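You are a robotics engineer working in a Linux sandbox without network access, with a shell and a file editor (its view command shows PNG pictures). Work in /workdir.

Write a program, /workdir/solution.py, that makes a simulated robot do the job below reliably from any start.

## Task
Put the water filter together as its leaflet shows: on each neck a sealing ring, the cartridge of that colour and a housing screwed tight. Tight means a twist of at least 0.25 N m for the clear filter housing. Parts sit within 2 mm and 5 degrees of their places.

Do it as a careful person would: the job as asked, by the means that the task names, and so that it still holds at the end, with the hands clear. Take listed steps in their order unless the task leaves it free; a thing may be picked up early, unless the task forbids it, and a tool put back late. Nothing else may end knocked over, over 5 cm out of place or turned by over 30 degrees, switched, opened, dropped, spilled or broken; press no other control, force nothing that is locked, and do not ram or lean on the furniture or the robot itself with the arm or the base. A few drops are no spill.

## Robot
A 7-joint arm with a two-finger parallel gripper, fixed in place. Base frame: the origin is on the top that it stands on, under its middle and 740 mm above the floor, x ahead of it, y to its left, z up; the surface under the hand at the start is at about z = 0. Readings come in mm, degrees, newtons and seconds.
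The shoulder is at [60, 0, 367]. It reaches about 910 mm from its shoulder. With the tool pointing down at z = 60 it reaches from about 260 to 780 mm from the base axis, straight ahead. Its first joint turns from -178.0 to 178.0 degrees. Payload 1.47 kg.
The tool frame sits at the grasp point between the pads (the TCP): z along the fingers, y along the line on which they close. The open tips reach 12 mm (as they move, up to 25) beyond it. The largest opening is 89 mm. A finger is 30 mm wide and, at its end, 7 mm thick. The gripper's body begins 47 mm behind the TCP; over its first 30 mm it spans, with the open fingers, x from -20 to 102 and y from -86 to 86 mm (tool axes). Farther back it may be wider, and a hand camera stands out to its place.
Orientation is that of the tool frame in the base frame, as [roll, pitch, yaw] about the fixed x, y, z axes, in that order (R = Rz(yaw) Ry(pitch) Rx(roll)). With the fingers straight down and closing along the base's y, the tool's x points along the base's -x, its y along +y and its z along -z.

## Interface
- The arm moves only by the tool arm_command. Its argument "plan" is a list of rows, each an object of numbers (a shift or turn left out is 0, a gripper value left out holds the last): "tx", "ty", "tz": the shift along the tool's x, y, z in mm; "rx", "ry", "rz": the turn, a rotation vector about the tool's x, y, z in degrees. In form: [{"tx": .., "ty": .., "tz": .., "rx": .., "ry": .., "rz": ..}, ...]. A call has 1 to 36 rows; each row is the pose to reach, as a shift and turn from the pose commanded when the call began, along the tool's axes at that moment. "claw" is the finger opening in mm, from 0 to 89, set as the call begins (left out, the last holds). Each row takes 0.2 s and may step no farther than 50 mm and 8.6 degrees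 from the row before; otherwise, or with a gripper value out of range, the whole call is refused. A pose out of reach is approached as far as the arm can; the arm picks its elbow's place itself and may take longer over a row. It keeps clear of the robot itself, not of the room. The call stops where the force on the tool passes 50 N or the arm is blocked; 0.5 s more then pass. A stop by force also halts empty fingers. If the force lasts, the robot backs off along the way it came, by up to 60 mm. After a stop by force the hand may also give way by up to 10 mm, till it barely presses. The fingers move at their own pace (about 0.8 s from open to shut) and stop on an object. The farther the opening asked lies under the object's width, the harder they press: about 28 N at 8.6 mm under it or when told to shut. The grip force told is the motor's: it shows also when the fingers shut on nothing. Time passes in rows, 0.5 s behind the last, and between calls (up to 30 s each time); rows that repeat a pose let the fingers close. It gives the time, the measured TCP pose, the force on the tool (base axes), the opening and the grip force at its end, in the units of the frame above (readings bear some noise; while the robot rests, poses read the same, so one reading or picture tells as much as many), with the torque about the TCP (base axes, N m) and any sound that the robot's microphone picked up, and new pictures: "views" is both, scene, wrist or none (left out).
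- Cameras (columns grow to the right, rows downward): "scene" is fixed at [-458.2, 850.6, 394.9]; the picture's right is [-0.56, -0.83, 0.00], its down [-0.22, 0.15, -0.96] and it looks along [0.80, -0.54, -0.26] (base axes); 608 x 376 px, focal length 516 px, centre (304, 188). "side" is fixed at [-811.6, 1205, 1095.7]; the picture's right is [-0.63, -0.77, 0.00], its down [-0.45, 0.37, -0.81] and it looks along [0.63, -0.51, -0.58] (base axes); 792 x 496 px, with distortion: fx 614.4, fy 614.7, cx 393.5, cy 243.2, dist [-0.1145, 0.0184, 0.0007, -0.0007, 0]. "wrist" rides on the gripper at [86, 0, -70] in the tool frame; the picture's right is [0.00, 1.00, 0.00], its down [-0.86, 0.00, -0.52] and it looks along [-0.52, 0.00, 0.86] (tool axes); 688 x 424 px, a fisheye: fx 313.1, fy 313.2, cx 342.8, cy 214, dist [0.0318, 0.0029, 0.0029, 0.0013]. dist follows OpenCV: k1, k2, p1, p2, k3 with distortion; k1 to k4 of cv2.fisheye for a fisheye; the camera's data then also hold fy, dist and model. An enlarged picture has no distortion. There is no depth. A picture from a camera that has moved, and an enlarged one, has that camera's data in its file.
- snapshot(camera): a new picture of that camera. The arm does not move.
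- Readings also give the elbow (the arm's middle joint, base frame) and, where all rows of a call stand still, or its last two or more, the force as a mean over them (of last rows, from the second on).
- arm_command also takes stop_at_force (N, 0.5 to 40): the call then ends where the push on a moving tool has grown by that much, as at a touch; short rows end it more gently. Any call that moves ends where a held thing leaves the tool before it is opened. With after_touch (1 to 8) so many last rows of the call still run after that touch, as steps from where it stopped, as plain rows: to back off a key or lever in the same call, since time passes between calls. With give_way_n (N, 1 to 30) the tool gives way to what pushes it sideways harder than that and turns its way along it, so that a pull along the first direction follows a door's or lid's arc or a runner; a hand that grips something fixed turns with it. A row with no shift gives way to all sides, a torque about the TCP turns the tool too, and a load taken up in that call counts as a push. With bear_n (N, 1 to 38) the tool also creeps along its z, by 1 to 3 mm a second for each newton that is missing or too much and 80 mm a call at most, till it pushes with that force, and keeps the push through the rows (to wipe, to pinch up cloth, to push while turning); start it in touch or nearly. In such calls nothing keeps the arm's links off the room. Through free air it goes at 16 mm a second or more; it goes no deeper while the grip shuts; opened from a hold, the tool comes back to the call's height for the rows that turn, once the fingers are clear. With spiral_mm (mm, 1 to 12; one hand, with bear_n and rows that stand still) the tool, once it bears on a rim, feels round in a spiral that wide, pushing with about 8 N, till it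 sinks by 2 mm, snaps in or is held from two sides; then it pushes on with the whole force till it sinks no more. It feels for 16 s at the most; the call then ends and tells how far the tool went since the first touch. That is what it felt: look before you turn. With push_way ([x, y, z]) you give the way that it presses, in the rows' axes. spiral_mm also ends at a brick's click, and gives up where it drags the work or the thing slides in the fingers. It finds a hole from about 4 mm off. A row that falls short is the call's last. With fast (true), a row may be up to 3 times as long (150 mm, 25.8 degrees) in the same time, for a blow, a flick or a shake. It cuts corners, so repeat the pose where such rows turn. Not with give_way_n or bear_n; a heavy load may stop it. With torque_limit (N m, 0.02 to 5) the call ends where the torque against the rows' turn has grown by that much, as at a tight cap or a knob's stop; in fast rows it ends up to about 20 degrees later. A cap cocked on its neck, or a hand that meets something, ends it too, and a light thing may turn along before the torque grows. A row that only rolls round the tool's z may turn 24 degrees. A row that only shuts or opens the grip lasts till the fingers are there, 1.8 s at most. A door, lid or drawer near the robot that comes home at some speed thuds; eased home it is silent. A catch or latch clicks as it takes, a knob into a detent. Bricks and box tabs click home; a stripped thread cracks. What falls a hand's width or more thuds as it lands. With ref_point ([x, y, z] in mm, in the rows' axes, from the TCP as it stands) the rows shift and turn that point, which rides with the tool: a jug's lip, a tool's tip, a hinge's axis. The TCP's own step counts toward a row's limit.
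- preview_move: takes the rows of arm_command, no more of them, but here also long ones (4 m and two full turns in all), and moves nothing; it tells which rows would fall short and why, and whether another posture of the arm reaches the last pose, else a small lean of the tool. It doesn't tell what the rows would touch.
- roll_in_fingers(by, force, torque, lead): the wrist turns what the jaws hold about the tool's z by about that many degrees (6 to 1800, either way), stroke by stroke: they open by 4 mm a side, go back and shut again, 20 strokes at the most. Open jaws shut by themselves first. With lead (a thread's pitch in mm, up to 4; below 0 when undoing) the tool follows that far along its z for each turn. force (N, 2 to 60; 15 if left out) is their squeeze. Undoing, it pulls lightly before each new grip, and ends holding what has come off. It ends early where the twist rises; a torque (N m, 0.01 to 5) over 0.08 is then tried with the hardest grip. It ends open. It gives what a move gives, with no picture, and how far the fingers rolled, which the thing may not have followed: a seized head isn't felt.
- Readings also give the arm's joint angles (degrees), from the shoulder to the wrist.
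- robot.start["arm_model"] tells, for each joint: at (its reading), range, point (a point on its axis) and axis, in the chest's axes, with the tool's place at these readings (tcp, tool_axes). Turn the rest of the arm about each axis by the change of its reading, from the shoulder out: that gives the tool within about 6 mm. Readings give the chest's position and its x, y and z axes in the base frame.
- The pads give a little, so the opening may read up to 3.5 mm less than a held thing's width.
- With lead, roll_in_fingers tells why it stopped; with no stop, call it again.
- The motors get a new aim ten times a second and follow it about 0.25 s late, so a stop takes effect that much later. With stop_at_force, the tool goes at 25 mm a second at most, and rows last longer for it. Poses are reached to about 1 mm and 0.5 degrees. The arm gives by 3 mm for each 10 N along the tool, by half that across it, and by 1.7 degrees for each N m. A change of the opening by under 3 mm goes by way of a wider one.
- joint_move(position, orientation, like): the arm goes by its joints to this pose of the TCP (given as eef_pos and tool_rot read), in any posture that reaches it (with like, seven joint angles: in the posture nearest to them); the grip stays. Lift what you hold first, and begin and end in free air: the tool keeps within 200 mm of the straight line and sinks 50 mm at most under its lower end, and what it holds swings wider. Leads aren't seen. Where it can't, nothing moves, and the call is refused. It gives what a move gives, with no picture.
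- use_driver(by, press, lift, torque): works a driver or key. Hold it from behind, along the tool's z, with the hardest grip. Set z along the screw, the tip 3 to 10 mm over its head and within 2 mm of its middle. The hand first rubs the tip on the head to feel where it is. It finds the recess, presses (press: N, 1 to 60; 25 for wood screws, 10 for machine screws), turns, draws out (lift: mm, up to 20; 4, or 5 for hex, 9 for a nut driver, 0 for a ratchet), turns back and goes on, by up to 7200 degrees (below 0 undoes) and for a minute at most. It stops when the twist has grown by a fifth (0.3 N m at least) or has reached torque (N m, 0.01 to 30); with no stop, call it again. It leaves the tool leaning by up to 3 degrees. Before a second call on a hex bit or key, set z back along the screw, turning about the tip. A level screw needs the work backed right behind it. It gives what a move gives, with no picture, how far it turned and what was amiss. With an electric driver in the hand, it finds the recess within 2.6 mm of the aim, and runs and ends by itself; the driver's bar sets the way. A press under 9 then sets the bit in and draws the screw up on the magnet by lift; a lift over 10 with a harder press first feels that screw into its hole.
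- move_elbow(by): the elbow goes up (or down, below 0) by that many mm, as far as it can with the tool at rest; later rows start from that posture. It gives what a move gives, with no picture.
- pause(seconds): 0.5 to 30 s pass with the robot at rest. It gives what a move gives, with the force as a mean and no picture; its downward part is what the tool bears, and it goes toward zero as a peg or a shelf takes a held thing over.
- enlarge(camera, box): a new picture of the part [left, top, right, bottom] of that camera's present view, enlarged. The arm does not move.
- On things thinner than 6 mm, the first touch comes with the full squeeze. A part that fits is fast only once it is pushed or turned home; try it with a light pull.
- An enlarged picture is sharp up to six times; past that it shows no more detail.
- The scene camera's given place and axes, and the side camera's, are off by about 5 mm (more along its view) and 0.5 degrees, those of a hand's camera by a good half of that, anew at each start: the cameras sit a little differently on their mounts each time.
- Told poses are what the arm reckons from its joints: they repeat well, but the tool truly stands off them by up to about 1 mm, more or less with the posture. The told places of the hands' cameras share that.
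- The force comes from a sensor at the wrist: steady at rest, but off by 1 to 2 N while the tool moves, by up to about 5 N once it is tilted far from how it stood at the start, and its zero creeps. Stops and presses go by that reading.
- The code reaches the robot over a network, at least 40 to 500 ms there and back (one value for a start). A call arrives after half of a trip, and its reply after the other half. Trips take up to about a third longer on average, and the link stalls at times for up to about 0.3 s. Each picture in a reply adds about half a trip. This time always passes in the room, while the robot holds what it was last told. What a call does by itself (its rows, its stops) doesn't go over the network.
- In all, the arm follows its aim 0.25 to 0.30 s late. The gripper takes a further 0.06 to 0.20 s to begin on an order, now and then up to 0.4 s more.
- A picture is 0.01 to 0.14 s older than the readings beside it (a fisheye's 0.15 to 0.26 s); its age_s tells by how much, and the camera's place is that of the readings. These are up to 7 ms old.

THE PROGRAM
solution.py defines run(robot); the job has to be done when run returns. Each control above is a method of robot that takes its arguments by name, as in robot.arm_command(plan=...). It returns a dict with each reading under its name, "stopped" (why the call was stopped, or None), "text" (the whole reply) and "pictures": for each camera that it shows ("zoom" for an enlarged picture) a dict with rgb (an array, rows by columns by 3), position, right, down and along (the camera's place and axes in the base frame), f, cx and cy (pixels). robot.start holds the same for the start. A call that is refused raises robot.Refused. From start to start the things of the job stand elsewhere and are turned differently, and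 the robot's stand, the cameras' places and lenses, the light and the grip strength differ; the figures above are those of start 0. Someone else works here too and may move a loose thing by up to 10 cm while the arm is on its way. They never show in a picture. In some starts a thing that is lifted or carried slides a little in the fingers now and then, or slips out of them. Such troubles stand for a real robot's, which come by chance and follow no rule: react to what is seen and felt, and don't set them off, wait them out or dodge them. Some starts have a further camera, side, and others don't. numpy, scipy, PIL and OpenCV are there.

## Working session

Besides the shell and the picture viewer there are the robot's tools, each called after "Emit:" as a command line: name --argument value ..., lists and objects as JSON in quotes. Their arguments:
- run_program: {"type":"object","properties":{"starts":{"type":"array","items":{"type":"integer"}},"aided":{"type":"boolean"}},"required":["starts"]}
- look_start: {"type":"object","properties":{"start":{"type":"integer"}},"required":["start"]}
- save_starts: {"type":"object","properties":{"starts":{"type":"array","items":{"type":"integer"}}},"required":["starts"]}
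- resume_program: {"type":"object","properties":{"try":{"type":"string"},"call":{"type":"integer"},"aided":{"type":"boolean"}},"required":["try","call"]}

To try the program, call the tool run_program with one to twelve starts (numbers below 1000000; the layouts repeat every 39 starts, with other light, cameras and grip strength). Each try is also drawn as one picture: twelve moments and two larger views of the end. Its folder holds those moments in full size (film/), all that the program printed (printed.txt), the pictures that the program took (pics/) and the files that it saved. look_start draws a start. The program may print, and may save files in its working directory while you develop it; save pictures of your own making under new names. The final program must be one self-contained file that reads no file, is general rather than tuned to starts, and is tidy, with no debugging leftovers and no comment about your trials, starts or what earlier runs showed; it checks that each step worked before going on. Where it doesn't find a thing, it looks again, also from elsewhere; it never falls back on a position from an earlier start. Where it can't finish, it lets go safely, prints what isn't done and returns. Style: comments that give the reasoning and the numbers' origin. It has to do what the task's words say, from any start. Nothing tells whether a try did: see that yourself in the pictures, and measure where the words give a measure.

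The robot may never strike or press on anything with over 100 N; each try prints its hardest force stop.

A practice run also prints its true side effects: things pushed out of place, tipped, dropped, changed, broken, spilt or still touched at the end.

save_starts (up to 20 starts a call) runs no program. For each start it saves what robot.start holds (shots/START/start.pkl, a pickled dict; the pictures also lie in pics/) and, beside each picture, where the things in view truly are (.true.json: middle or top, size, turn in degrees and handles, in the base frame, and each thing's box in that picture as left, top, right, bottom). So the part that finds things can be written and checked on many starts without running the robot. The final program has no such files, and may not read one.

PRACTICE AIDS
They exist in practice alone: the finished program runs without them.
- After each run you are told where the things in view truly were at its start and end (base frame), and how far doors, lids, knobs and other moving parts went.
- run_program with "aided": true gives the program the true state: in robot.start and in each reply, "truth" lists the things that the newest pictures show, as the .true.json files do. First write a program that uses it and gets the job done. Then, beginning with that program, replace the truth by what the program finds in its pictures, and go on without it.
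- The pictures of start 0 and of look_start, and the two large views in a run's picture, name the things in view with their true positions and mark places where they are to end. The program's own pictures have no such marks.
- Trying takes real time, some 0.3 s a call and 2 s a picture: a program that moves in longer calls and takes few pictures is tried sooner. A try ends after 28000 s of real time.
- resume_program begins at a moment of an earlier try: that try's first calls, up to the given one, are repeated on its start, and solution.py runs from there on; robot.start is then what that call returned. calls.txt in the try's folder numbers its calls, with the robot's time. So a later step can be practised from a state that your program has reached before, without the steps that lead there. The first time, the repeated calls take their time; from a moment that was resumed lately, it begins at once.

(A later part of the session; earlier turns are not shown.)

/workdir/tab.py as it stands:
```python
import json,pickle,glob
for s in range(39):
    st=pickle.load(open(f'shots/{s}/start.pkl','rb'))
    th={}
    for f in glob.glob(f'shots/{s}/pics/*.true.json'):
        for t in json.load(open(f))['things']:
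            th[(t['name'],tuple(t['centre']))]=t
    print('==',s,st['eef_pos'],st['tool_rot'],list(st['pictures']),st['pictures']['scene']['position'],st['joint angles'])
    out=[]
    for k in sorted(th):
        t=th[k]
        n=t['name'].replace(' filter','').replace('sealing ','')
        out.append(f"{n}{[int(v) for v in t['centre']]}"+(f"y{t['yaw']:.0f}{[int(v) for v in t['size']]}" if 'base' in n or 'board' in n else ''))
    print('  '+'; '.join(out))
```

```bash
cd /workdir && cat src/9_job.py
```

```text
# ---------------------------------------------------------------- the job

# Places of the board's frame to look at: the board and the table round it, then the table's outskirts.
NEAR_SPOTS = ((-380, -130), (-380, 130), (-130, 100), (-130, -100), (120, -30), (150, 130), (370, 100), (370, -100))
FAR_SPOTS = ((480, 220), (480, -220), (250, -270), (0, -270), (-250, -270), (-500, -220), (-500, 220), (-20, 0))
# The task asks for 0.25 N m; a third more covers the wrist sensor's error.
TIGHT = 0.33
ATTEMPTS = 8


class Job(Hand):
    """Finds the kit and fits its parts in the leaflet's order, checking each."""

    def __init__(self, robot):
        super().__init__(robot)
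        self.labels = None
        self.surveyed = False

    def missing(self, kind):
        return (1 if kind in COLOURS else 3) - sum(stack.count(kind) for stack in self.room.stacks)

    def find_table(self):
        """Finds the board, by which the table and the walls are known, turning the camera about if need be."""
        views = [View(picture) for picture in self.robot.start["pictures"].values()]
        self.room.board = find_board(views)
        self.unfold()
        for twist in (-120, -40, 40, 120):
            if self.room.board is None:
                self.follow(sweep(self.aim, Pose(self.aim.p, tool_down(bearing(self.aim.p - AXIS) + twist)), 30.0))
                views.append(self.snapshot())
                self.room.board = find_board(views)
        if self.room.board is None:
            raise Trouble("the parts board is not to be seen")

    def look_round(self, spots):
        targets = [self.room.board((x, y, 0)) for x, y in spots]
        if flat_distance(targets[-1], self.pose.p) < flat_distance(targets[0], self.pose.p):
            targets.reverse()
        views = []
        for target in targets:
            if self.face(target, 410, bearing(target - AXIS), (20, 5, -10, -25)):
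                # Open fingers hide the least.
                if self.opening < 80:
                    self.claw(89.0)
                views.append(self.snapshot())
        if not views:
            self.unfold()
            raise Trouble("the arm finds no way to look round")
        return views

    def find_fixtures(self, views):
        room = self.room
        room.board = find_board(views, room.board) or room.board
        self.gain = white_balance(views, room.board)
        for view in views:
            view.gain = self.gain
        room.leaflet = find_leaflet(views, room.board) or room.leaflet
        room.napkin = find_napkin(views, room.board) or room.napkin
        base = find_base(views, room.board)
        if room.leaflet is None or (base or room.base) is None:
            raise Trouble("the filter base or the leaflet is not to be seen")
        # Close-ups tell the base's place far better, as long as it has stayed there.
        if base is not None and (room.base is None or flat_distance(base.p, room.base.p) > 10 or abs(wrap(base.yaw - room.base.yaw)) > 6):
            room.base = base.shifted(UP * (0.0 if room.base is None else room.base.p[2]))

    def neck_area(self, indices):
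        return np.vstack([self.room.base(grid(NECK_X[index] + np.array([-25, 25]), (-48, 25), (DECK, RIM))) for index in indices])

    def base_views(self):
        middle = self.room.neck(1, 50)
        sides = bearing(middle - AXIS) + np.array([-110, 0, 110])
        if lean_and_twist(self.pose)[1] > 0:
            sides = sides[::-1]
        distance = 215 + 30 * max(map(len, self.room.stacks))
        return [self.close_up(self.neck_area(range(3))) for side in sides if self.face(middle, distance, side)]

    def calibrate(self):
        """Measures the base and, by turning the hand over it, the camera's true mount; reads the labels."""
        views = self.base_views()
        mount, base, quality = fit_mount(views, self.room.base) if len(views) > 1 else (None, None, 0.0)
        if quality < GOOD_FIT:
            self.room.base = None
            raise Trouble("the filter base could not be measured")
        self.mount, self.room.base = mount, base
        for view in views:
            view.correct(mount)
        self.labels = read_labels(views, base)

    def find_loose_parts(self, views):
        """Lists the parts that are not fitted yet; True if all were seen clearly."""
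        room = self.room
        room.unknown_height, room.loose = -np.inf, []
        for view in views:
            view.correct(self.mount)
        masks = [open_mask(view, room) for view in views]
        fitted, complete = room.parts(), True
        for kind in filter(self.missing, SIZE):
            found = [(part, match) for part, match in find_parts(views, masks, room, kind, 1 if kind in COLOURS else 3)
                     if all(other.kind != kind or np.linalg.norm(other.pose.p - part.pose.p) > 20 for other in fitted)]
            found = found[:self.missing(kind)]
            room.loose += [part for part, _ in found]
            complete &= sum(match > 0.55 for _, match in found) == self.missing(kind)
        return complete

    def survey(self, thorough):
        """Looks over the whole table and finds everything anew."""
        room = self.room
        if room.board is None:
            self.find_table()
        room.unknown_height, room.loose = max(room.unknown_height, OVER_PARTS), []
        views = self.look_round(NEAR_SPOTS + (FAR_SPOTS if thorough else ()))
        known = room.base
        self.find_fixtures(views)
        room.unknown_height = OVER_PARTS
        if self.labels is None:
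            self.calibrate()
        elif room.base is not known or thorough:
            base, quality = fit_base(self.base_views(), room.base, room.parts())
            room.base = base if quality > GOOD_FIT - 0.1 else room.base
        if not self.find_loose_parts(views) and not thorough:
            room.unknown_height = OVER_PARTS
            self.find_loose_parts(views + self.look_round(FAR_SPOTS))
        self.surveyed = True

    def over_neck(self, index, bottom, rot):
        return self.carrying(self.room.neck(index, bottom + self.held.length / 2), UP, rot)

    def carry_to(self, index, bottom):
        """Brings the held part over a neck, if possible with the camera on the labels' side."""
        kind = self.held.kind
        hand = np.vstack([finger_balls(CLEAR_WIDTH[kind]), PALM_BALLS])
        lowest = RIM if kind == "ring" else SEAT[kind]
        turns = [tool_down(self.room.base.yaw - 90 + side) for side in sorted(range(-165, 181, 15), key=abs)]
        if self.travel(self.over_neck(index, bottom, rot) for rot in turns
                       if self.room.clearance(placed(hand, self.over_neck(index, lowest, rot)), over_support=15.0) > 8) is None:
            raise Trouble("there is no way to the neck")

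    def align(self, index, bottom):
        """Lines the held part up with the neck. Both are measured in one picture, so the camera's errors cancel."""
        room = self.room
        for _ in range(3):
            nearby = [other for other in range(3) if abs(other - index) < 2]
            view = self.close_up(np.vstack([self.neck_area(nearby), self.held.moved(self.pose).outline_points()]))
            self.measure_held(view)
            if abs(angle_in_hand(self.held)) > 15:
                raise Trouble("the %s has turned in the fingers" % name_of(self.held.kind))
            base, quality = fit_base([view], room.base, room.parts() + [self.held.moved(self.pose)])
            if quality < GOOD_FIT - 0.1:
                raise Trouble("the filter base is not where it was")
            room.base = base
            goal = self.over_neck(index, bottom, self.aim.rot)
            near = np.linalg.norm(goal.p - self.pose.p) < 6
            self.go(goal, 15.0)
            if near:
                return
        raise Trouble("the %s does not stay put in the fingers" % name_of(self.held.kind))

    def held_bottom(self):
        return self.room.base.local(self.pose(self.held.end(-1)))[2]

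    def lower(self, index, deepest, force):
        """Lowers the held part onto the neck, centred once more just over the rim."""
        rot = self.aim.rot
        if not self.feel(self.over_neck(index, RIM + 5, rot), force):
            self.settle(self.over_neck(index, RIM + 5, rot), self.held.end(-1))
            self.feel(self.over_neck(index, deepest, rot), force)

    def place(self, index):
        """Puts the held part on a neck and lets go of it."""
        kind = self.held.kind
        # A housing has to pass over its cartridge.
        hover = DECK + SIZE["white"][1] + 14 if kind == "housing" else RIM + 20
        self.carry_to(index, hover)
        # A ring is let go at the rim, where the inner finger lands, and drops round the neck.
        # A cartridge sticks 9 mm short of home, and a housing rests on the thread 6 mm short.
        deepest, highest = {"ring": (RIM - 4, RIM + 4), "housing": (SEAT[kind], RIM - 3)}.get(kind, (SEAT[kind], RIM - 5))
        for again in (False, True):
            self.align(index, hover)
            self.lower(index, deepest, 3.0 if kind == "ring" else 5.0)
            if again and kind != "ring" and highest < self.held_bottom() < RIM + 2:
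                self.push_down(9.0, spiral_mm=3.0)
            if self.held_bottom() < highest:
                if kind in COLOURS:
                    self.push_down(15.0)
                return self.release()
            self.rejoin()
            self.go(self.aim.shifted(UP * (hover - self.held_bottom())), 12.0)
        raise Trouble("the %s does not go onto its neck" % name_of(kind))

    def come_down(self, index, height, opening, swept=(0,)):
        """Brings the empty hand to a height over a neck; its turns by the angles `swept` must be clear too."""
        self.claw(opening)
        part = min(self.room.loose, key=lambda part: flat_distance(part.pose.p, self.room.neck(index)))
        grips = [Pose(self.room.neck(index, height), tool_down(side)) for side in range(0, 360, 15)]
        grips = [grip for grip in sorted(grips, key=self.twist_change) if all(self.room.clearance(
            placed(self.balls(opening), grip @ Pose(rot=turn(UP * angle))), but=part, over_support=10.0) > 1 for angle in swept)]
        above = Pose(self.room.neck(index, height + STAND_OFF), self.aim.rot)
        if not (grips and flat_distance(above.p, self.pose.p) < 10 and self.twist_change(grips[0]) < 20):
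            above = self.travel(grip.shifted(UP * STAND_OFF) for grip in grips)
        if above is None:
            raise Trouble("something is in the hand's way at the neck")
        above = Pose(above.p, swing(above.z, -UP) @ above.rot)
        self.go(above)
        return above.shifted(-UP * STAND_OFF)

    def press_home(self, part, index):
        """Presses a ring down with a fingertip on either side of the neck, or a cartridge with both on its top."""
        opening, force = (45.0, 6.0) if part.kind == "ring" else (0.0, 20.0)
        goal = self.come_down(index, SEAT[part.kind] + part.length + tip_depth(opening) + 0.5, opening)
        self.feel(goal, 4.0)
        self.push_down(force)
        self.withdraw()

    def screw_tight(self, index):
        """Turns a housing till it is tight: some three turns, by the tube just under its dome."""
        grip = self.come_down(index, SEAT["housing"] + SIZE["housing"][1] - 9, CLEAR_WIDTH["housing"], range(0, 360, 30))
        if self.feel(grip, 5.0):
            raise Trouble("the fingers met something on the way to the housing")
        # The hand is wound back before each 240 degrees, which keeps the last joint well within its range.
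        wound_back = tool_down(bearing(grip.p - AXIS) + 120)
        for _ in range(8):
            start = Pose(np.r_[grip.p[:2], self.pose.p[2]], wound_back)
            self.rejoin()
            self.follow(sweep(self.aim, start, 30.0))
            self.settle(start, (0, 0, 0))
            self.take_reply(self.robot.roll_in_fingers(by=240, force=20, torque=TIGHT, lead=PITCH))
            if self.reply["stopped"]:
                break
        stopped = self.reply["stopped"] or "it keeps turning"
        self.withdraw()
        if "torque asked for" not in stopped:
            raise Trouble("the housing did not come tight: " + stopped)

    def sits_home(self, part, index):
        """Looks at a part on its neck. The task allows 2 mm and 5 degrees; a little is kept for the measuring."""
        home = self.room.seated(part.kind, index)
        view = self.close_up(home.outline_points())
        seen, quality = fit_part([view], home, self.room.parts(part) + self.room.necks(), (0.5, 0.5, 5, 3, 3, 3))
        return quality > GOOD_FIT - 0.1 and np.linalg.norm(seen.pose.p - home.pose.p) < 1.6 and seen.tilt < 4

    def is_on_neck(self, part, index):
        """Whether a part is far enough down on a neck to be pressed or screwed home."""
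        lower_end = self.room.base.local(part.end(-1)) - (NECK_X[index], 0, 0)
        return np.hypot(*lower_end[:2]) < 3 and lower_end[2] < RIM - 2 and part.tilt < (20 if part.kind == "ring" else 6)

    def fit(self, kind, index):
        room = self.room
        parts = [part for part in room.loose if part.kind == kind]
        if not parts:
            raise Trouble("the %s is not to be seen" % name_of(kind))
        part = min(parts, key=lambda part: flat_distance(part.pose.p, room.neck(index)))
        for _ in range(2):
            self.examine(part)
            if not self.is_on_neck(part, index):
                self.fetch(part)
                part = self.place(index)
            elif kind != "housing":
                self.press_home(part, index)
            if kind == "housing":
                self.screw_tight(index)
            if self.sits_home(part, index):
                room.loose.remove(part)
                room.stacks[index].append(kind)
                return
        raise Trouble("the %s does not sit home" % name_of(kind))

    def next_step(self):
        """The kind and the neck that are due: the leaflet has all rings first, then the cartridges, then the housings."""
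        room = self.room
        level = min(map(len, room.stacks))
        steps = [(("ring", self.labels[index], "housing")[level], index) for index, stack in enumerate(room.stacks) if len(stack) == level]
        # A part that has been left on a neck is seen to first.
        return min(steps, key=lambda step: not any(
            part.kind == step[0] and flat_distance(part.pose.p, room.neck(step[1])) < 30 for part in room.loose))

    def assemble(self):
        failures = 0
        while min(map(len, self.room.stacks)) < 3 and failures < ATTEMPTS:
            try:
                if not self.surveyed:
                    self.survey(thorough=failures > 1)
                self.fit(*self.next_step())
                failures = 0
            except (Trouble, self.robot.Refused) as trouble:
                print("Looking again, because", trouble)
                failures, self.surveyed = failures + 1, False
                self.let_go()

    def finish(self):
        """Takes the hand well clear and tells what is not done."""
        with suppress(Trouble, self.robot.Refused):
            self.go(raised(self.aim, 300.0))
        for index, stack in enumerate(self.room.stacks):
            for name in ("ring", "cartridge", "housing")[len(stack):]:
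                print("Not done: the %s of neck %d from the inlet" % (name, index + 1))
        if min(map(len, self.room.stacks)) == 3:
            print("The filter is put together.")


def run(robot):
    job = Job(robot)
    job.assemble()
    job.finish()
```

```bash
cd /workdir && cat src/4_sight.py src/6_measure.py
```

```text
# ---------------------------------------------------------------- pictures

class View:
    """One picture with its camera's model; `tool` is the hand's pose for wrist pictures."""

    def __init__(self, picture, tool=None, opening=None):
        self.rgb = picture["rgb"]
        u, _, v = np.linalg.svd(np.array([picture["right"], picture["down"], picture["along"]], float).T)
        self.told = self.pose = Pose(picture["position"], u @ v)
        self.focal = np.array([picture["f"], picture.get("fy", picture["f"])], float)
        self.centre = np.array([picture["cx"], picture["cy"]], float)
        self.model, self.lens = picture.get("model"), picture.get("dist")
        self.tool, self.opening = tool, opening
        self.size = np.array(self.rgb.shape[1::-1])
        self.gain = np.ones(3)

    def correct(self, mount):
        """Applies the error of the camera's mount, a small pose in the tool frame."""
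        self.pose = self.tool @ mount @ self.tool.inverse() @ self.told

    def bend(self, square):
        k = self.lens
        if self.model == "fisheye":
            return 1 + square * (k[0] + square * (k[1] + square * (k[2] + square * k[3])))
        return 1 + square * (k[0] + square * k[1]) if self.model else 1.0

    def pixels(self, points):
        """Where points show; those behind the camera or past the lens's range land far outside."""
        q = self.pose.local(points)
        across = np.hypot(q[..., :1], q[..., 1:2]) + 1e-9
        angle = np.minimum(np.arctan2(across, q[..., 2:]), 1.5)
        radius = angle if self.model == "fisheye" else np.tan(angle)
        return q[..., :2] / across * radius * self.bend(np.minimum(radius, 1.3) ** 2) * self.focal + self.centre

    def rays(self, pixels):
        q = (np.asarray(pixels, float) - self.centre) / self.focal
        bent = np.linalg.norm(q, axis=-1, keepdims=True) + 1e-9
        radius = bent
        for _ in range(6):
            radius = bent / self.bend(radius ** 2)
        angle = radius if self.model == "fisheye" else np.arctan(radius)
        return np.concatenate([q / bent * np.sin(angle), np.cos(angle)], -1) @ self.pose.rot.T

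    def on_level(self, pixels, z):
        rays = self.rays(pixels)
        return self.pose.p + rays * (z - self.pose.p[2]) / np.minimum(rays[..., 2:], -0.05)

    def shows(self, pixels, border=0):
        return ((pixels >= border) & (pixels <= self.size - 1 - border)).all(-1)

    def sample(self, image, pixels):
        """The image's values at the pixels, and 0 outside it."""
        flat = np.asarray(pixels, np.float32).reshape(-1, 2)
        padded = np.zeros((-(-len(flat) // 1024) * 1024, 2), np.float32)
        padded[:len(flat)] = np.clip(flat, -9, 9999)
        values = cv2.remap(image, padded.reshape(-1, 1024, 2), None, cv2.INTER_LINEAR)
        return values.reshape((-1,) + image.shape[2:])[:len(flat)].reshape(pixels.shape[:-1] + image.shape[2:])

    def scale(self, points):
        """Pixels for each mm at the points."""
        return self.focal[0] / np.linalg.norm(points - self.pose.p, axis=-1)

    def paint(self, mask, points):
        """Clears the mask over a convex body, given by points all along its edges."""
        hull = cv2.convexHull(np.clip(self.pixels(points), -3000, 3000).astype(np.int32))
        cv2.fillConvexPoly(mask, hull, 0.0)

    @cached_property
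    def free(self):
        """1 where the picture shows the room, 0 on the fingers and outside the fisheye's circle."""
        mask = np.ones(self.rgb.shape[:2], np.float32)
        if self.model == "fisheye":
            mask *= cv2.circle(np.zeros_like(mask), tuple(self.centre.astype(int)), int(self.focal[0] * 1.08), 1.0, -1)
        if self.tool is not None:
            balls = finger_balls(self.opening)
            for side, radius in itertools.product((-1, 1), set(balls[:, 3])):
                picked = balls[(balls[:, 1] * side > 0) & (balls[:, 3] == radius), :3]
                corners = picked[:, None] + (radius + 0.5) * grid(*[(-1, 1)] * 3)
                self.paint(mask, self.tool(corners.reshape(-1, 3)))
        return mask

    @cached_property
    def tones(self):
        """Redness, blueness and brightness as logarithms; grey things have neither of the first two."""
        blurred = cv2.GaussianBlur(self.rgb.astype(np.float32), (0, 0), 0.7 if self.model else 1.3)
        r, g, b = np.log(np.moveaxis(blurred * self.gain.astype(np.float32), -1, 0) + 4)
        return np.dstack([r - g, b - g, g])

    @cached_property
    def likeness(self):
        """For each kind of thing, how much each pixel has its colour, from 0 to 1.

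        The limits lie between the redness and blueness measured on the things: ring 0.7 and
        -0.15, orange 0.5 and -0.9, wood 0.25 and -0.45, board -0.26 and -0.17, deck -0.13
        and 0.07, the housing's blue -0.45 and 0.4.
        """
        red, blue, light = np.moveaxis(self.tones, -1, 0)
        light = np.exp(light)
        # Grey things take on some of the board's green and the table's brown; dark ones are grainy.
        green, brown, grain = -0.84 * red - 0.54 * blue, 0.54 * red - 0.84 * blue, 2 / light
        grey = ramp(np.abs(green - 0.02) - grain, 0.18, 0.11) * ramp(np.abs(brown - 0.05) - grain, 0.15, 0.1)
        return {"ring": ramp(red, 0.33, 0.48) * ramp(blue, -0.45, -0.3),
                "housing": np.maximum(ramp(blue - red, 0.33, 0.52), 0.35 * ramp(blue, -0.1, -0.02) * ramp(light, 50, 70)),
                "orange": ramp(red, 0.3, 0.4) * ramp(blue, -0.55, -0.68),
                "white": grey * ramp(light, 65, 115),
                "black": grey * ramp(light, 120, 80),
                "deck": ramp(np.hypot(red + 0.13, blue - 0.07), 0.1, 0.06) * ramp(light, 70, 110)}


def ramp(value, zero, one):
    return np.clip((value - zero) / (one - zero), 0, 1)


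# ---------------------------------------------------------------- measuring by edges

def hoop(radius, z, count=40, x=0.0):
    """A level circle: its points and their tangents."""
    points = circle(count)
    return points * radius + (x, 0, z), np.cross(UP, points)


def joined(pieces):
    return tuple(np.vstack(column) for column in zip(*pieces))


def cylinder_outline(eye, radius, low, high, count=20):
    return tuple(column[0] for column in silhouette(eye[None], radius, low, high, count))


def hole_outline(eye, radius, low, high, count=36):
    """The edge of what can be seen through a round hole: near side on top, far side underneath."""
    points, tangents = hoop(radius, 0.0, count)
    near = points[:, :2] @ eye[:2] > radius ** 2
    points[:, 2] = np.where(near == (eye[2] > 0), high, low)
    return points, tangents


def part_outline(kind, eye):
    if kind == "ring":
        return joined([cylinder_outline(eye, *RING_EDGE), hole_outline(eye, *RING_HOLE)])
    if kind in COLOURS:
        return cylinder_outline(eye, *CARTRIDGE_EDGE)
    # Of the clear tube only the two sides show; its end arcs are the outline's first 40 points.
    sides = tuple(column[40:] for column in cylinder_outline(eye, *TUBE_WALL))
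    pieces = [cylinder_outline(eye, *COLLAR), sides, cylinder_outline(eye, *BUTTON, 10)]
    for z, outward in zip(COLLAR_BORE[1:], (-1, 1)):
        if (eye[2] - z) * outward > 0.25 * np.hypot(*eye[:2]):
            pieces.append(hoop(COLLAR_BORE[0], z, 30))
    return joined(pieces)


def base_outline(eye):
    """The labels' borders, and of each neck's rim the edges with something else behind them."""
    pieces = []
    for x in NECK_X:
        for along in (0, 1):
            half = LABEL_HALF[[along, 1 - along]]
            border = grid(np.linspace(-0.8, 0.8, int(half[0] * 0.6)) * half[0], (-half[1], half[1]), [0])[:, [along, 1 - along, 2]]
            pieces.append((border + (x, LABEL_Y, DECK), np.tile(np.eye(3)[along], (len(border), 1))))
        for radius, side in ((NECK_INNER, 1), (NECK_OUTER, -1)):
            points, tangents = hoop(radius, RIM, 36, x)
            keep = side * (points[:, :2] - (x, 0)) @ unit(eye[:2] - (x, 0)) > 3
            pieces.append((points[keep], tangents[keep]))
    return joined(pieces)


def hidden(eye, points, parts):
    """Which points lie behind one of the parts, seen from the eye."""
    rays = (points[:, None] + unit(eye - points)[:, None] * np.arange(2.0, 170, 5)[:, None]).reshape(-1, 3)
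    behind = np.zeros(len(points), bool)
    for part in parts:
        inside = part_distance(rays, part) < 1.5
        if part.kind == "ring":
            inside &= np.hypot(*part.pose.local(rays)[:, :2].T) > RING_HOLE[0] - 1
        behind |= inside.reshape(len(points), -1).any(1)
    return behind


def find_edges(view, points, tangents, reach):
    """The strongest edge within `reach` mm across each outline point: pixels, normals and strengths."""
    pixels, scale = view.pixels(points), view.scale(points)[:, None]
    along = unit(view.pixels(points + 0.3 * tangents) - pixels)
    normals = along[:, ::-1] * (1, -1)

    def profile(image, middles, offsets):
        line = middles[:, None] + normals[:, None] * offsets[..., None]
        return sum(view.sample(image, line + (along * scale * side)[:, None]) for side in (-0.5, 0, 0.5)) / 3

    # A change of hue counts more than one of brightness, which shadows give too.
    shares = np.linspace(-1, 1, 41)
    change = np.linalg.norm(np.gradient(profile(view.tones, pixels, shares * reach * scale), axis=1) * (1, 1, 0.35), axis=2)
    best = np.argmax(change * (1 - 0.5 * shares ** 2), axis=1)
    strength = change[np.arange(len(points)), best] / (reach * scale[:, 0] / 20)
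    pixels = pixels + normals * (shares[best] * reach)[:, None] * scale
    # Logarithms draw an edge toward its dark side, so it is placed halfway between the plain colours.
    offsets = np.linspace(-4, 4, 17)
    colours = profile(view.rgb.astype(np.float32), pixels, offsets[None])
    step = colours[:, -3:].mean(1) - colours[:, :3].mean(1)
    way = np.einsum("mkc,mc->mk", colours - colours[:, :3].mean(1, keepdims=True), step) / ((step ** 2).sum(1, keepdims=True) + 1e-6)
    shift = np.clip((0.5 - np.clip(way, 0, 1).mean(1)) * 8.5, -2.5, 2.5)
    return pixels + normals * shift[:, None], normals, strength


def fit_edges(views, outline, place, spread, blockers=(), reaches=(4.0, 2.0, 1.0)):
    """Fits the numbers that `place(numbers, view)` turns into a pose, so that the outline lies on edges.

    `spread` tells how far each number may be off 0. Each picture may also shift by some
    0.4 mm, as the arm's reckoning does. Gives the numbers and the share of the outline that fits.
    """
    count, spread = len(spread), np.r_[spread, np.full(3 * len(views), 0.4)]

    def pose_in(x, index):
        numbers = x * spread
        return place(numbers[:count], views[index]).shifted(numbers[count + 3 * index:][:3])

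    def misses(x):
        return np.concatenate([((views[index].pixels(pose_in(x, index)(points)) - edges) * normals).sum(1)
                               for index, (points, edges, normals) in enumerate(marks)])

    x = np.zeros(len(spread))
    for reach in reaches:
        marks, weights = [], []
        for index, view in enumerate(views):
            pose = pose_in(x, index)
            points, tangents = outline(pose.local(view.pose.p))
            pixels = view.pixels(pose(points))
            seen = view.shows(pixels, 8) & (view.sample(view.free, pixels) > 0.9) & ~hidden(view.pose.p, pose(points), blockers)
            points, tangents = points[seen], tangents[seen]
            edges, normals, strength = find_edges(view, pose(points), tangents @ pose.rot.T, reach)
            marks.append((points, edges, normals / view.scale(pose(points))[:, None]))
            weights.append(ramp(strength, 0.006, 0.02))
        weights = np.concatenate(weights)
        if len(weights) < 15:
            return x[:count] * spread[:count], 0.0
        # Misses beyond a quarter of the reach belong to other edges and count ever less.
        soft = reach / 4
        x = least_squares(lambda x: np.r_[weights * soft / 0.5 * np.arctan(misses(x) / soft), x], x, max_nfev=12).x
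    return x[:count] * spread[:count], float((weights * (np.abs(misses(x)) < 0.6)).mean())


def nudge(numbers):
    """Three shifts and a rotation vector as a pose."""
    return Pose(numbers[:3], turn(numbers[3:6]))


def fit_part(views, part, blockers, spread, axes=np.eye(3), reaches=(6.0, 4.0, 2.0, 1.0)):
    """The part with its pose from close-ups, and how well it fits; `spread` limits shifts and turns along `axes`."""
    def place(numbers, _=None):
        axis = turn(axes @ numbers[3:]) @ part.pose.z
        return Pose(part.pose.p + axes @ numbers[:3], swing(part.pose.z, axis) @ part.pose.rot)

    numbers, quality = fit_edges(views, lambda eye: part_outline(part.kind, eye), place, spread, blockers, reaches)
    return Part(part.kind, place(numbers)), quality


def resting(part, room):
    """The part standing or lying on the floor under it, whichever is nearer to its pose."""
    middle, axis = part.pose.p, part.pose.z
    floor = room.floor(middle)[0]
    if abs(axis[2]) > 0.7:
        return Part(part.kind, Pose.along(np.r_[middle[:2], floor + part.length / 2], UP * np.sign(axis[2])))
    return Part(part.kind, Pose.along(np.r_[middle[:2], floor + part.radius], axis * (1, 1, 0)))


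def measure_part(views, part, blockers, room):
    """Fits a roughly known part from several starts, since edges side by side can be mistaken for each other."""
    free, level = (6, 6, 6, 8, 8, 8), (6, 6, 0.7, 1, 1, 8)

    def starts():
        yield resting(part, room), level
        yield part, free
        seed = part.pose((0, 0, -43.0 if part.kind == "housing" else 0.0))
        by_colour = Part(part.kind, search_part(Evidence(views, part.kind, blur=4.0), room, part.kind, seed)[0])
        yield resting(by_colour, room), level
        yield by_colour, free
        for shift in circle(4) * 4:
            yield Part(part.kind, best[0].pose.shifted(shift)), free

    best = part, 0.0
    for start, spread in starts():
        found, _ = fit_part(views, start, blockers, spread)
        best = max(best, fit_part(views, found, blockers, free, reaches=(2.0, 1.0, 1.0)), key=lambda fit: fit[1])
        if best[1] > 0.85:
            break
    return best


def fit_base(views, base, blockers=()):
    def place(numbers, _=None):
        return base @ nudge(np.r_[numbers[:3], 0, 0, numbers[3]])

    numbers, quality = fit_edges(views, base_outline, place, (4, 4, 0.05, 2), blockers, (6.0, 4.0, 2.0, 1.0))
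    return place(numbers), quality


def fit_mount(views, base, blockers=()):
    """The error of the camera's mount, from pictures of the base taken with the hand turned different ways."""
    def mount(numbers):
        return Pose(CAMERA) @ nudge(numbers) @ Pose(-CAMERA)

    def moved(numbers):
        return base @ nudge(np.r_[numbers[6:9], 0, 0, numbers[9]])

    def place(numbers, view):
        return view.tool @ mount(numbers).inverse() @ view.tool.inverse() @ moved(numbers)

    numbers, quality = fit_edges(views, base_outline, place, [3.0] * 3 + [0.4] * 3 + [5, 5, 0.5, 2], blockers, (7.0, 5.0, 3.0, 2.0, 1.0))
    return mount(numbers), moved(numbers), quality


def bore_shade(view, part):
    """Which end of a cartridge faces the camera, and how much darker its middle is than smooth shading explains.

    Bores measure 0.13 and more, closed ends under 0.06. None if the end is seen too flat.
    """
    eye = part.pose.local(view.pose.p)
    sign = np.sign(eye[2])
    if abs(eye[2]) - part.length / 2 < 0.3 * np.hypot(*eye[:2]):
        return None
    # The bore's chamfer, from 5 to 8 mm off the axis, is left out.
    radii = np.repeat((1.5, 3.0, 4.5, 8.5, 10.0, 11.5), 24)
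    points = np.tile(circle(24), (6, 1)) * radii[:, None]
    light = view.sample(view.tones, view.pixels(part.pose(points + UP * sign * part.length / 2)))[:, 2]
    x, y = points[:, 0], points[:, 1]
    terms = np.c_[radii < 6, np.ones(len(x)), x, y, x * x, x * y, y * y]
    return sign, -np.linalg.lstsq(terms, light, rcond=None)[0][0]


def read_labels(views, base):
    """The colours of the labels in front of the three necks."""
    face = grid(np.linspace(-15, 15, 9), LABEL_Y + np.linspace(-4, 4, 3), [DECK])
    likeness = [{colour: Evidence(views, colour).share(base(face + (x, 0, 0)), 0).mean() for colour in COLOURS} for x in NECK_X]
    return max(itertools.permutations(COLOURS), key=lambda order: sum(row[colour] for row, colour in zip(likeness, order)))


def upside_down(views, part):
    """Whether a part's axis is to be turned round: a cartridge's bore is at its lower end, a ring has none."""
    if part.kind not in COLOURS:
        return part.kind == "ring" and part.tilt > 90
    shades = filter(None, (bore_shade(view, part) for view in views))
    return sum(sign * np.clip(shade - 0.08, -0.05, 0.1) for sign, shade in shades) > 0
```

```bash
cd /workdir && cat dev_log.py res.py x_roll.py t_sv.py build.sh; python3 res.py 018 | cut -c1-220 | head -80; python3 tab.py 2>/dev/null | cut -c1-200 | head -45
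```

```text
# ---- development tracing (not part of the final program)
import time as _time, pickle as _pickle, traceback as _tb
np.set_printoptions(suppress=True, precision=1, linewidth=200)
_J = []; _V = [0]; _T0 = _time.time(); _DEPTH = [0]; _N = [0]
def _fmt(o):
    if isinstance(o, Part): return '%s@%s/%s' % (o.kind, o.pose.p, np.round(o.pose.z * 57.3, 0))
    if isinstance(o, Pose): return 'P%s/y%.1f/l%.0f' % (o.p, o.yaw, min(angle_between(o.z, -UP), angle_between(o.z, UP)))
    if isinstance(o, (float, np.floating)): return '%.2f' % o
    if isinstance(o, (tuple, list)): return '(' + ', '.join(map(_fmt, o[:6])) + ')'
    if isinstance(o, View): return 'V'
    if isinstance(o, (int, str, bool, type(None), np.ndarray, np.bool_)): return str(o)
    return '.'
def _log(*a):
    t = _J[0].reply['time'] if _J else 0
    with open('log.txt', 'a') as f: f.write('%4d %5.0f %4.0f ' % (_N[0], t, _time.time() - _T0) + ' ' * _DEPTH[0] + ' '.join(x if isinstance(x, str) else _fmt(x) for x in a) + '\n')
def _wrap(owner, name, args=0, enter=False, state=False):
    fn = globals()[name] if owner is None else getattr(owner, name)
    def w(*a, **k):
        shown = _fmt(list(a[1:1 + args])) if args else ''
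        if enter: _log('>' + name, shown); _DEPTH[0] += 1
        try: r = fn(*a, **k)
        except Exception as e:
            if enter: _DEPTH[0] -= 1
            _log('!' + name, repr(e)[:200]); raise
        if enter: _DEPTH[0] -= 1
        if not enter or r is not None or state:
            j = _J[0] if _J else None
            _log(name, '' if enter else shown, '->', r, *(('|', j.pose, 'w%.1f' % j.opening, 'F', np.array(j.reply['force']), 'J', j.joints.round(), j.reply.get('stopped')) if state else ()))
        return r
    if owner is None: globals()[name] = w
    else: setattr(owner, name, w)
for _n in ('find_base', 'find_leaflet', 'find_napkin', 'find_parts', 'fit_base', 'fit_mount', 'fit_part', 'bore_shade', 'read_labels'): _wrap(None, _n)
_mp = measure_part
def measure_part(*a):
    g = globals(); keep = g['fit_part']; g['fit_part'] = _FP
    try: r = _mp(*a)
    finally: g['fit_part'] = keep
    _log('measure_part', r); return r
_FP = fit_part.__closure__[[c.cell_contents.__class__.__name__ for c in fit_part.__closure__].index('function')].cell_contents
for _n in ('feel', 'push_down', 'settle', 'claw'): _wrap(Arm, _n, 1, state=True)
_wrap(Pilot, 'travel', state=True)
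for _n in ('examine', 'take', 'set_down', 'let_go', 'release'): _wrap(Hand, _n, 1, True)
for _n in ('survey', 'fit', 'place', 'align', 'screw_tight', 'press_home', 'sits_home'): _wrap(Job, _n, 2, True)
_st = Arm.settle
def _settle(self, *a):
    _V[0] = 1
    try: _st(self, *a)
    finally: _V[0] = 0
Arm.settle = _settle
_mh = Hand.measure_held
def _measure_held(self, view):
    before = self.held; _mh(self, view); _log('held', before, '=>', self.held)
Hand.measure_held = _measure_held
class _Robot:
    def __init__(self, r): self._r = r; self.start = r.start; self.Refused = r.Refused
    def __getattr__(self, n):
        fn = getattr(self._r, n)
        def w(**k):
            r = fn(**k); _N[0] += 1
            if n in ('roll_in_fingers', 'move_elbow', 'joint_move'): _log(n, np.array(r['eef_pos']), np.array(r['joint angles']).round(), np.array(r['torque']) * 100, r.get('fingers rolled'), r.get('strokes'), r.get('stopped'))
            elif n == 'arm_command' and r.get('stopped') and 'stop_at_force' not in k: _log('STOP', r['stopped'])
            elif n in ('enlarge', 'snapshot'): _log('pic', n)
            if n == 'arm_command' and _V[0]: _log('   at', np.array(r['eef_pos']))
            if 'sound' in r: _log('SOUND', str(r['sound']))
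            return r
        return w
def run(robot):
    job = Job(_Robot(robot)); _J.append(job)
    try:
        job.assemble(); job.finish()
    except Exception:
        _log(_tb.format_exc()); print(_tb.format_exc()[-600:])
    _log('end', job.room.stacks)
"""summary of runs: python3 res.py 018 [...]"""
import sys,glob,re
for n in sys.argv[1:]:
    for d in sorted(glob.glob('runs/%s*'%n)):
        try: L=open(d+'/log.txt').read().splitlines()
        except OSError: print(d,'no log'); continue
        print(d,L[-1][:15],'OK' if L[-1].count('housing')==3 else 'FAIL '+L[-1][15:], 'set_downs',sum('>set_down' in l for l in L),'press',sum('>press_home' in l for l in L),'surveys',sum('>survey' in l for l in L))
        last=None
        for l in L:
            m=re.search(r'!(\w+) (.*)',l)
            if m and m.group(2)!=last: print('    ',l[:15],m.group(0)[:150])
            last=m.group(2) if m else None
            if 'SOUND' in l or 'STOP' in l or 'Traceback' in l: print('    ',l[:170])


def run(robot):
    np.set_printoptions(suppress=True, precision=0, linewidth=200)
    arm = Arm.__new__(Arm); arm.robot = robot; arm.reply = robot.start; arm.aim = Pose.read(robot.start); arm.held = None
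    def show(tag): print(tag, 't%.0f' % arm.reply['time'], arm.pose.p, 'yaw%.0f' % arm.pose.yaw, arm.joints, arm.reply.get('fingers rolled'), arm.reply.get('strokes'), arm.reply.get('stopped'), arm.opening)
    show('start')
    for by in (60, 120, 240):
        arm.take_reply(robot.roll_in_fingers(by=by, force=20, torque=.33, lead=2)); arm.rejoin(); show(by)
    arm.claw(62)
    arm.follow(sweep(arm.aim, Pose(arm.aim.p, tool_down(bearing(arm.aim.p - AXIS))), 30)); show('twist 0')
    for by in (120, 900):
        arm.take_reply(robot.roll_in_fingers(by=by, force=20, torque=.33, lead=2)); arm.rejoin(); show(by)
import pickle
from core import *
np.set_printoptions(suppress=True,precision=1,linewidth=200)
st=pickle.load(open('shots/21/start.pkl','rb')); K=Kinematics(st); print(K.limits.T)
def sv(j):
    points,axes,tool=K.chain(np.array(j,float)); return np.linalg.svd(np.hstack([np.cross(axes,tool.p-points),axes*200]).T)[1][-1]
for j in ([-73,-4,-38,178,-17,2,161],[-76,-4,-36,178,-20,2,164],[-72,-1,-9,171,-11,15,170],[-51,15,-2,166,-33,-1,70],[-71,-2,28,170,4,12,44],[-40,21,-10,153,27,8,15],[-78,-2,-27,176,-6,6,-24],[73,39,3,114,-4,27,79],[82,-4,-19,149,-2,35,-104],[137,-16,-90,162,-42,25,-93],[13,12,38,160,-30,15,-90]): print(j,round(sv(j),1),K.chain(np.array(j,float))[0][3])
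for r in (200,220,240,260,300,350):
  for z in (45,80,115,135,220):
    P=Pose(AXIS+(0,-r,z),tool_down(-90)); j=K.posture(P)
    if j is None: print(r,z,None); continue
    out=[(0,round(sv(j)))]
    for sw in (15,30,45):
        pts,ax,_=K.chain(j); jj=j.copy()
        for it in range(200):
            pts,ax,tool=K.chain(jj); J=np.hstack([np.cross(ax,tool.p-pts),ax*200]).T; n=np.linalg.svd(J)[2][-1]
            if it==0: last=n*np.sign(n[0]+n[2]+1e-9)
            n=n*np.sign(n@last); last=n
            k=K.solve(P,jj+n*3)
            if k is None: break
            jj=k
            if abs(K.chain(jj)[0][3][0]-60)>290*np.sin(np.radians(sw)): break
        out.append((sw,round(sv(jj)),jj.round().astype(int).tolist() if sw==30 else ''))
    print(r,z,j.round(),out)
#!/bin/bash
# usage: ./build.sh [extra files appended]
cd /workdir; cat src/[0-9]*.py > core.py; cat core.py "$@" > solution.py; python3 -m py_compile solution.py
runs/018_start0  460   954 1471 OK set_downs 2 press 4 surveys 2
      133   206  325 !fit Trouble('the ring does not sit home')
runs/018_start21  560   936 1255 FAIL  end ((ring), (), ()) set_downs 1 press 0 surveys 8
       98   164  255 !align Trouble('the ring has shifted in the fingers')
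       98   164  255 !set_down Trouble('there is no free spot for the ring')
       99   169  265 !feel Trouble('the ring slipped out of the fingers')
      140   227  358   STOP stopped in row 3: the held thing left the tool; the commanded pose is now the measured one
      140   228  358 !travel Trouble('the ring slipped out of the fingers')
      208   346  510 !fit Trouble('there is no way to grip the ring')
      277   460  663 !fit Trouble('there is no way to grip the ring')
      348   578  822 !fit Trouble('there is no way to grip the ring')
      418   694  968 !fit Trouble('there is no way to grip the ring')
      488   810 1103 !fit Trouble('there is no way to grip the ring')
      558   932 1252 !fit Trouble('there is no way to grip the ring')
runs/018_start28  591  1047 1624 OK set_downs 2 press 0 surveys 5
      122   167  276   STOP stopped in row 19: the held thing left the tool; the commanded pose is now the measured one
      122   172  276 !travel Trouble('the white cartridge slipped out of the fingers')
      335   611  998 !fit Trouble('there is no way to grip the housing')
      370   656 1059 !fit Trouble('there is no way to grip the housing')
      438   752 1183 !fit Trouble('there is no way to grip the housing')
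runs/018_start5  270   602 1011 FAIL  end ((ring), (ring), (ring)) set_downs 2 press 0 surveys 6
      154   237  386 !examine Trouble("the camera can't get to the white cartridge")
      156   286  488 !survey Trouble('the arm did not arrive: it fell short')
      192   384  649 !examine Trouble("the camera can't get to the white cartridge")
      222   485  814 !examine Trouble("the camera can't get to the white cartridge")
      254   572  941 !examine Trouble("the camera can't get to the white cartridge")
      270   602 1011 !fit_base ValueError('need at least one array to concatenate')
      270   602 1011 Traceback (most recent call last):
== 0 [148.2, 482.1, 277.2] [-180.0, 0.0, -180.0] ['scene', 'wrist', 'side'] [-458.2  850.6  394.9] [74.0, 6.9, 5.9, 117.2, -0.9, 56.0, -99.7]
  black cartridge[264, 60, 52]; clear housing[99, 533, 51]; clear housing[330, 618, 63]; clear housing[378, 316, 63]; filter base[213, 300, 79]y-90[351, 92, 135]; green parts board[279, 315, 10]y-90[7
== 1 [348.1, 104.1, 361.0] [-180.0, 0.0, -180.0] ['scene', 'wrist', 'side'] [499.5 844.8 531. ] [60.3, -40.9, -31.7, 140.8, -20.7, 76.4, -139.6]
  black cartridge[385, -141, 52]; clear housing[445, -31, 63]; clear housing[472, 177, 63]; clear housing[778, 57, 26]; filter base[257, -44, 79]y-135[351, 92, 135]; green parts board[314, -81, 10]y-1
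== 2 [439.7, -145.8, 292.5] [-180.0, 0.1, -179.9] ['scene', 'wrist', 'side'] [  10.5  -21.1 1042.9] [-109.4, -52.2, 72.1, 129.3, 50.2, 78.4, 119.2]
  black cartridge[206, -383, 52]; clear housing[335, -108, 63]; clear housing[350, 162, 63]; clear housing[552, -27, 63]; filter base[186, -115, 79]y-135[351, 92, 135]; filter leaflet[422, -374, 133];
== 3 [397.3, -187.0, 286.2] [180.0, 0.0, -180.0] ['scene', 'wrist', 'side'] [1070.8  271.5  380.7] [-64.0, -16.0, 33.4, 137.8, 10.5, 56.1, 142.5]
  black cartridge[212, -411, 52]; clear housing[434, -347, 63]; clear housing[604, -456, 51]; clear housing[619, -100, 51]; filter base[300, -213, 79]y-180[351, 92, 135]; filter leaflet[326, -557, 133
== 4 [437.3, 306.5, 294.7] [-180.0, 0.0, -179.9] ['scene', 'wrist', 'side'] [-146.4 1049.6  480.6] [29.0, 5.0, 10.4, 116.6, -1.0, 58.5, -140.3]
  black cartridge[381, -10, 52]; clear housing[192, 507, 63]; clear housing[311, 292, 63]; clear housing[524, 634, 26]; filter base[213, 200, 79]y-90[351, 92, 135]; filter leaflet[564, 225, 133]; gree
== 5 [437.5, -151.2, 360.0] [180.0, 0.0, -180.0] ['scene', 'wrist', 'side'] [1110.1  350.4  541.6] [-52.2, -15.0, 27.5, 125.3, 7.5, 68.3, 151.8]
  black cartridge[278, -331, 52]; clear housing[610, -197, 63]; clear housing[644, -279, 63]; clear housing[752, -460, 25]; filter base[300, -213, 79]y-180[351, 92, 135]; green parts board[315, -279, 
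== 6 [445.2, -285.7, 271.7] [-179.9, 0.0, -179.9] ['scene', 'wrist', 'side'] [ 648.9 1020.9  614.6] [-22.3, 5.4, -14.6, 120.2, 1.6, 54.5, 142.1]
  black cartridge[218, -478, 16]; clear housing[394, -103, 63]; clear housing[494, 127, 63]; clear housing[603, 26, 63]; filter base[222, -80, 79]y-135[351, 92, 135]; filter leaflet[449, -350, 133]; g
== 7 [399.8, -332.7, 334.5] [-180.0, 0.0, 180.0] ['scene', 'wrist', 'side'] [595.8 665.  475.3] [-43.0, 0.9, -1.4, 114.7, 0.0, 64.4, 135.6]
  black cartridge[140, -453, 52]; clear housing[337, 261, 26]; clear housing[356, -134, 63]; clear housing[580, -68, 51]; filter base[186, -115, 79]y-135[351, 92, 135]; filter leaflet[436, -342, 133];
== 8 [220.9, -392.8, 350.9] [180.0, 0.0, 179.9] ['scene', 'wrist', 'side'] [944.  346.3 533. ] [-71.4, -9.5, 3.5, 123.2, 0.6, 66.2, 111.9]
  black cartridge[-23, -247, 52]; clear housing[630, -279, 63]; clear housing[648, -172, 63]; clear housing[650, -353, 63]; filter base[300, -213, 79]y-180[351, 92, 135]; filter leaflet[260, -555, 133
== 9 [444.2, -130.4, 281.0] [180.0, 0.0, -180.0] ['scene', 'wrist', 'side'] [1008.4  310.1  338.6] [-107.0, -51.5, 73.6, 130.5, 50.7, 76.4, 121.6]
  black cartridge[-51, -296, 52]; clear housing[461, -310, 63]; clear housing[652, -297, 63]; clear housing[654, -521, 26]; filter base[300, -213, 79]y-180[351, 92, 135]; green parts board[315, -279, 
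== 10 [-9.7, 527.6, 261.2] [180.0, 0.0, 180.0] ['scene', 'wrist', 'side'] [-166.6 1079.5  456.8] [92.2, 15.6, 5.8, 108.4, -1.9, 56.1, -81.2]
  black cartridge[403, 240, 52]; clear housing[201, 652, 63]; clear housing[299, 647, 63]; clear housing[364, 327, 63]; filter base[213, 300, 79]y-90[351, 92, 135]; green parts board[279, 315, 10]y-90
== 11 [183.7, -421.0, 362.7] [-180.0, 0.0, 180.0] ['scene', 'wrist', 'side'] [1124.4  215.9  416.4] [-76.7, -7.1, 2.9, 118.8, 0.4, 68.3, 106.0]
  black cartridge[162, -345, 52]; clear housing[284, -304, 63]; clear housing[609, -84, 51]; clear housing[612, -336, 63]; filter base[300, -213, 79]y-180[351, 92, 135]; filter leaflet[295, -542, 133]
== 12 [448.9, -187.3, 302.1] [-180.0, 0.2, 179.9] ['scene', 'wrist', 'side'] [433.5 618.2 534.8] [-42.1, -5.9, 15.9, 127.5, 2.0, 58.0, 152.8]
  black cartridge[-38, -377, 52]; clear housing[310, 181, 51]; clear housing[390, 61, 63]; clear housing[483, -36, 63]; filter base[151, -150, 79]y-135[351, 92, 135]; filter leaflet[368, -406, 133]; g
== 13 [456.0, -79.2, 302.1] [-180.0, 0.0, 180.0] ['scene', 'wrist', 'side'] [663.3 978.1 458.2] [-99.9, -54.1, 70.4, 128.6, 50.6, 81.1, 128.3]
  black cartridge[95, -334, 52]; clear housing[312, -198, 63]; clear housing[350, 128, 63]; clear housing[611, -133, 25]; filter base[151, -150, 79]y-135[351, 92, 135]; filter leaflet[370, -409, 133];
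== 14 [255.0, -427.9, 306.1] [180.0, 0.0, 180.0] ['scene', 'wrist', 'side'] [1264.9  408.9  645. ] [-66.1, 1.4, 0.7, 118.9, 0.0, 59.7, 114.5]
  black cartridge[77, -377, 52]; clear housing[376, -394, 63]; clear housing[627, -522, 26]; clear housing[630, -306, 63]; filter base[300, -213, 79]y-180[351, 92, 135]; filter leaflet[339, -551, 133]
== 15 [325.5, -199.0, 274.7] [-180.0, 0.0, 180.0] ['scene', 'wrist', 'side'] [946.3 276.7 435.4] [-50.7, -24.0, 13.3, 148.7, 6.6, 54.9, 137.6]
  black cartridge[58, -332, 52]; clear housing[286, -98, 51]; clear housing[423, -145, 63]; clear housing[554, -491, 25]; filter base[100, -213, 79]y-180[351, 92, 135]; green parts board[115, -279, 10
== 16 [484.7, 214.4, 294.4] [180.0, 0.0, 180.0] ['scene', 'wrist', 'side'] [ 506.5 1109.1  585.3] [12.6, 3.2, 14.4, 118.9, -1.0, 58.0, -152.5]
  black cartridge[215, -334, 52]; clear housing[212, 180, 26]; clear housing[359, 136, 63]; clear housing[537, -56, 63]; orange cartridge[283, -224, 52]; red napkin[560, 189, 15]; red ring[293, 32, 22
== 17 [483.4, 76.2, 356.5] [-179.9, 0.0, 180.0] ['scene', 'wrist', 'side'] [1143.6   12.9  350.7] [93.3, -33.2, -69.1, 119.5, -31.9, 76.0, -143.7]
  black cartridge[-35, -376, 52]; clear housing[428, -315, 63]; clear housing[544, -41, 25]; clear housing[583, -88, 51]; orange cartridge[238, -386, 52]; red ring[530, -374, 22]; red ring[530, -279, 
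== 18 [462.7, -1.4, 287.6] [180.0, 0.0, 179.9] ['scene', 'wrist', 'side'] [1349.6 -576.1  638. ] [75.8, -31.4, -68.9, 132.7, -32.8, 63.8, -153.9]
  black cartridge[-243, -296, 52]; clear housing[319, -86, 51]; clear housing[430, -279, 63]; clear housing[551, -481, 25]; orange cartridge[-170, -228, 52]; red napkin[630, -262, 15]; red ring[330, -
== 19 [200.8, -393.8, 281.9] [180.0, 0.0, 180.0] ['scene', 'wrist', 'side'] [1055.9   -5.3  524.9] [-74.1, -6.7, 3.7, 132.1, 0.5, 54.6, 109.3]
  black cartridge[135, -300, 52]; clear housing[344, -298, 63]; clear housing[396, -386, 63]; clear housing[647, -268, 63]; filter base[300, -213, 79]y-180[351, 92, 135]; filter leaflet[279, -566, 133
== 20 [372.4, -284.3, 320.3] [-180.0, 0.0, 180.0] ['scene', 'wrist', 'side'] [1389.7  371.2  661.7] [-49.2, -8.5, 6.6, 127.3, 1.1, 61.1, 136.8]
  black cartridge[124, -411, 52]; clear housing[429, -373, 63]; clear housing[558, -101, 51]; clear housing[615, -193, 63]; filter base[300, -213, 79]y180[351, 92, 135]; filter leaflet[292, -554, 133]
== 21 [129.5, -371.1, 364.6] [-179.9, -0.1, -179.9] ['scene', 'wrist', 'side'] [742.1 261.4 494.2] [-85.5, -19.2, 5.4, 130.0, 1.8, 69.1, 98.9]
  black cartridge[-259, -304, 52]; clear housing[97, -343, 63]; clear housing[298, -89, 51]; clear housing[326, -472, 51]; filter base[0, -213, 79]y-180[351, 92, 135]; filter leaflet[3, -558, 133]; gr
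== 22 [193.5, -373.9, 334.3] [179.9, 0.0, 180.0] ['scene', 'wrist', 'side'] [935.  404.5 352.9] [-76.5, -14.1, 5.7, 130.4, 1.6, 63.7, 108.3]
```

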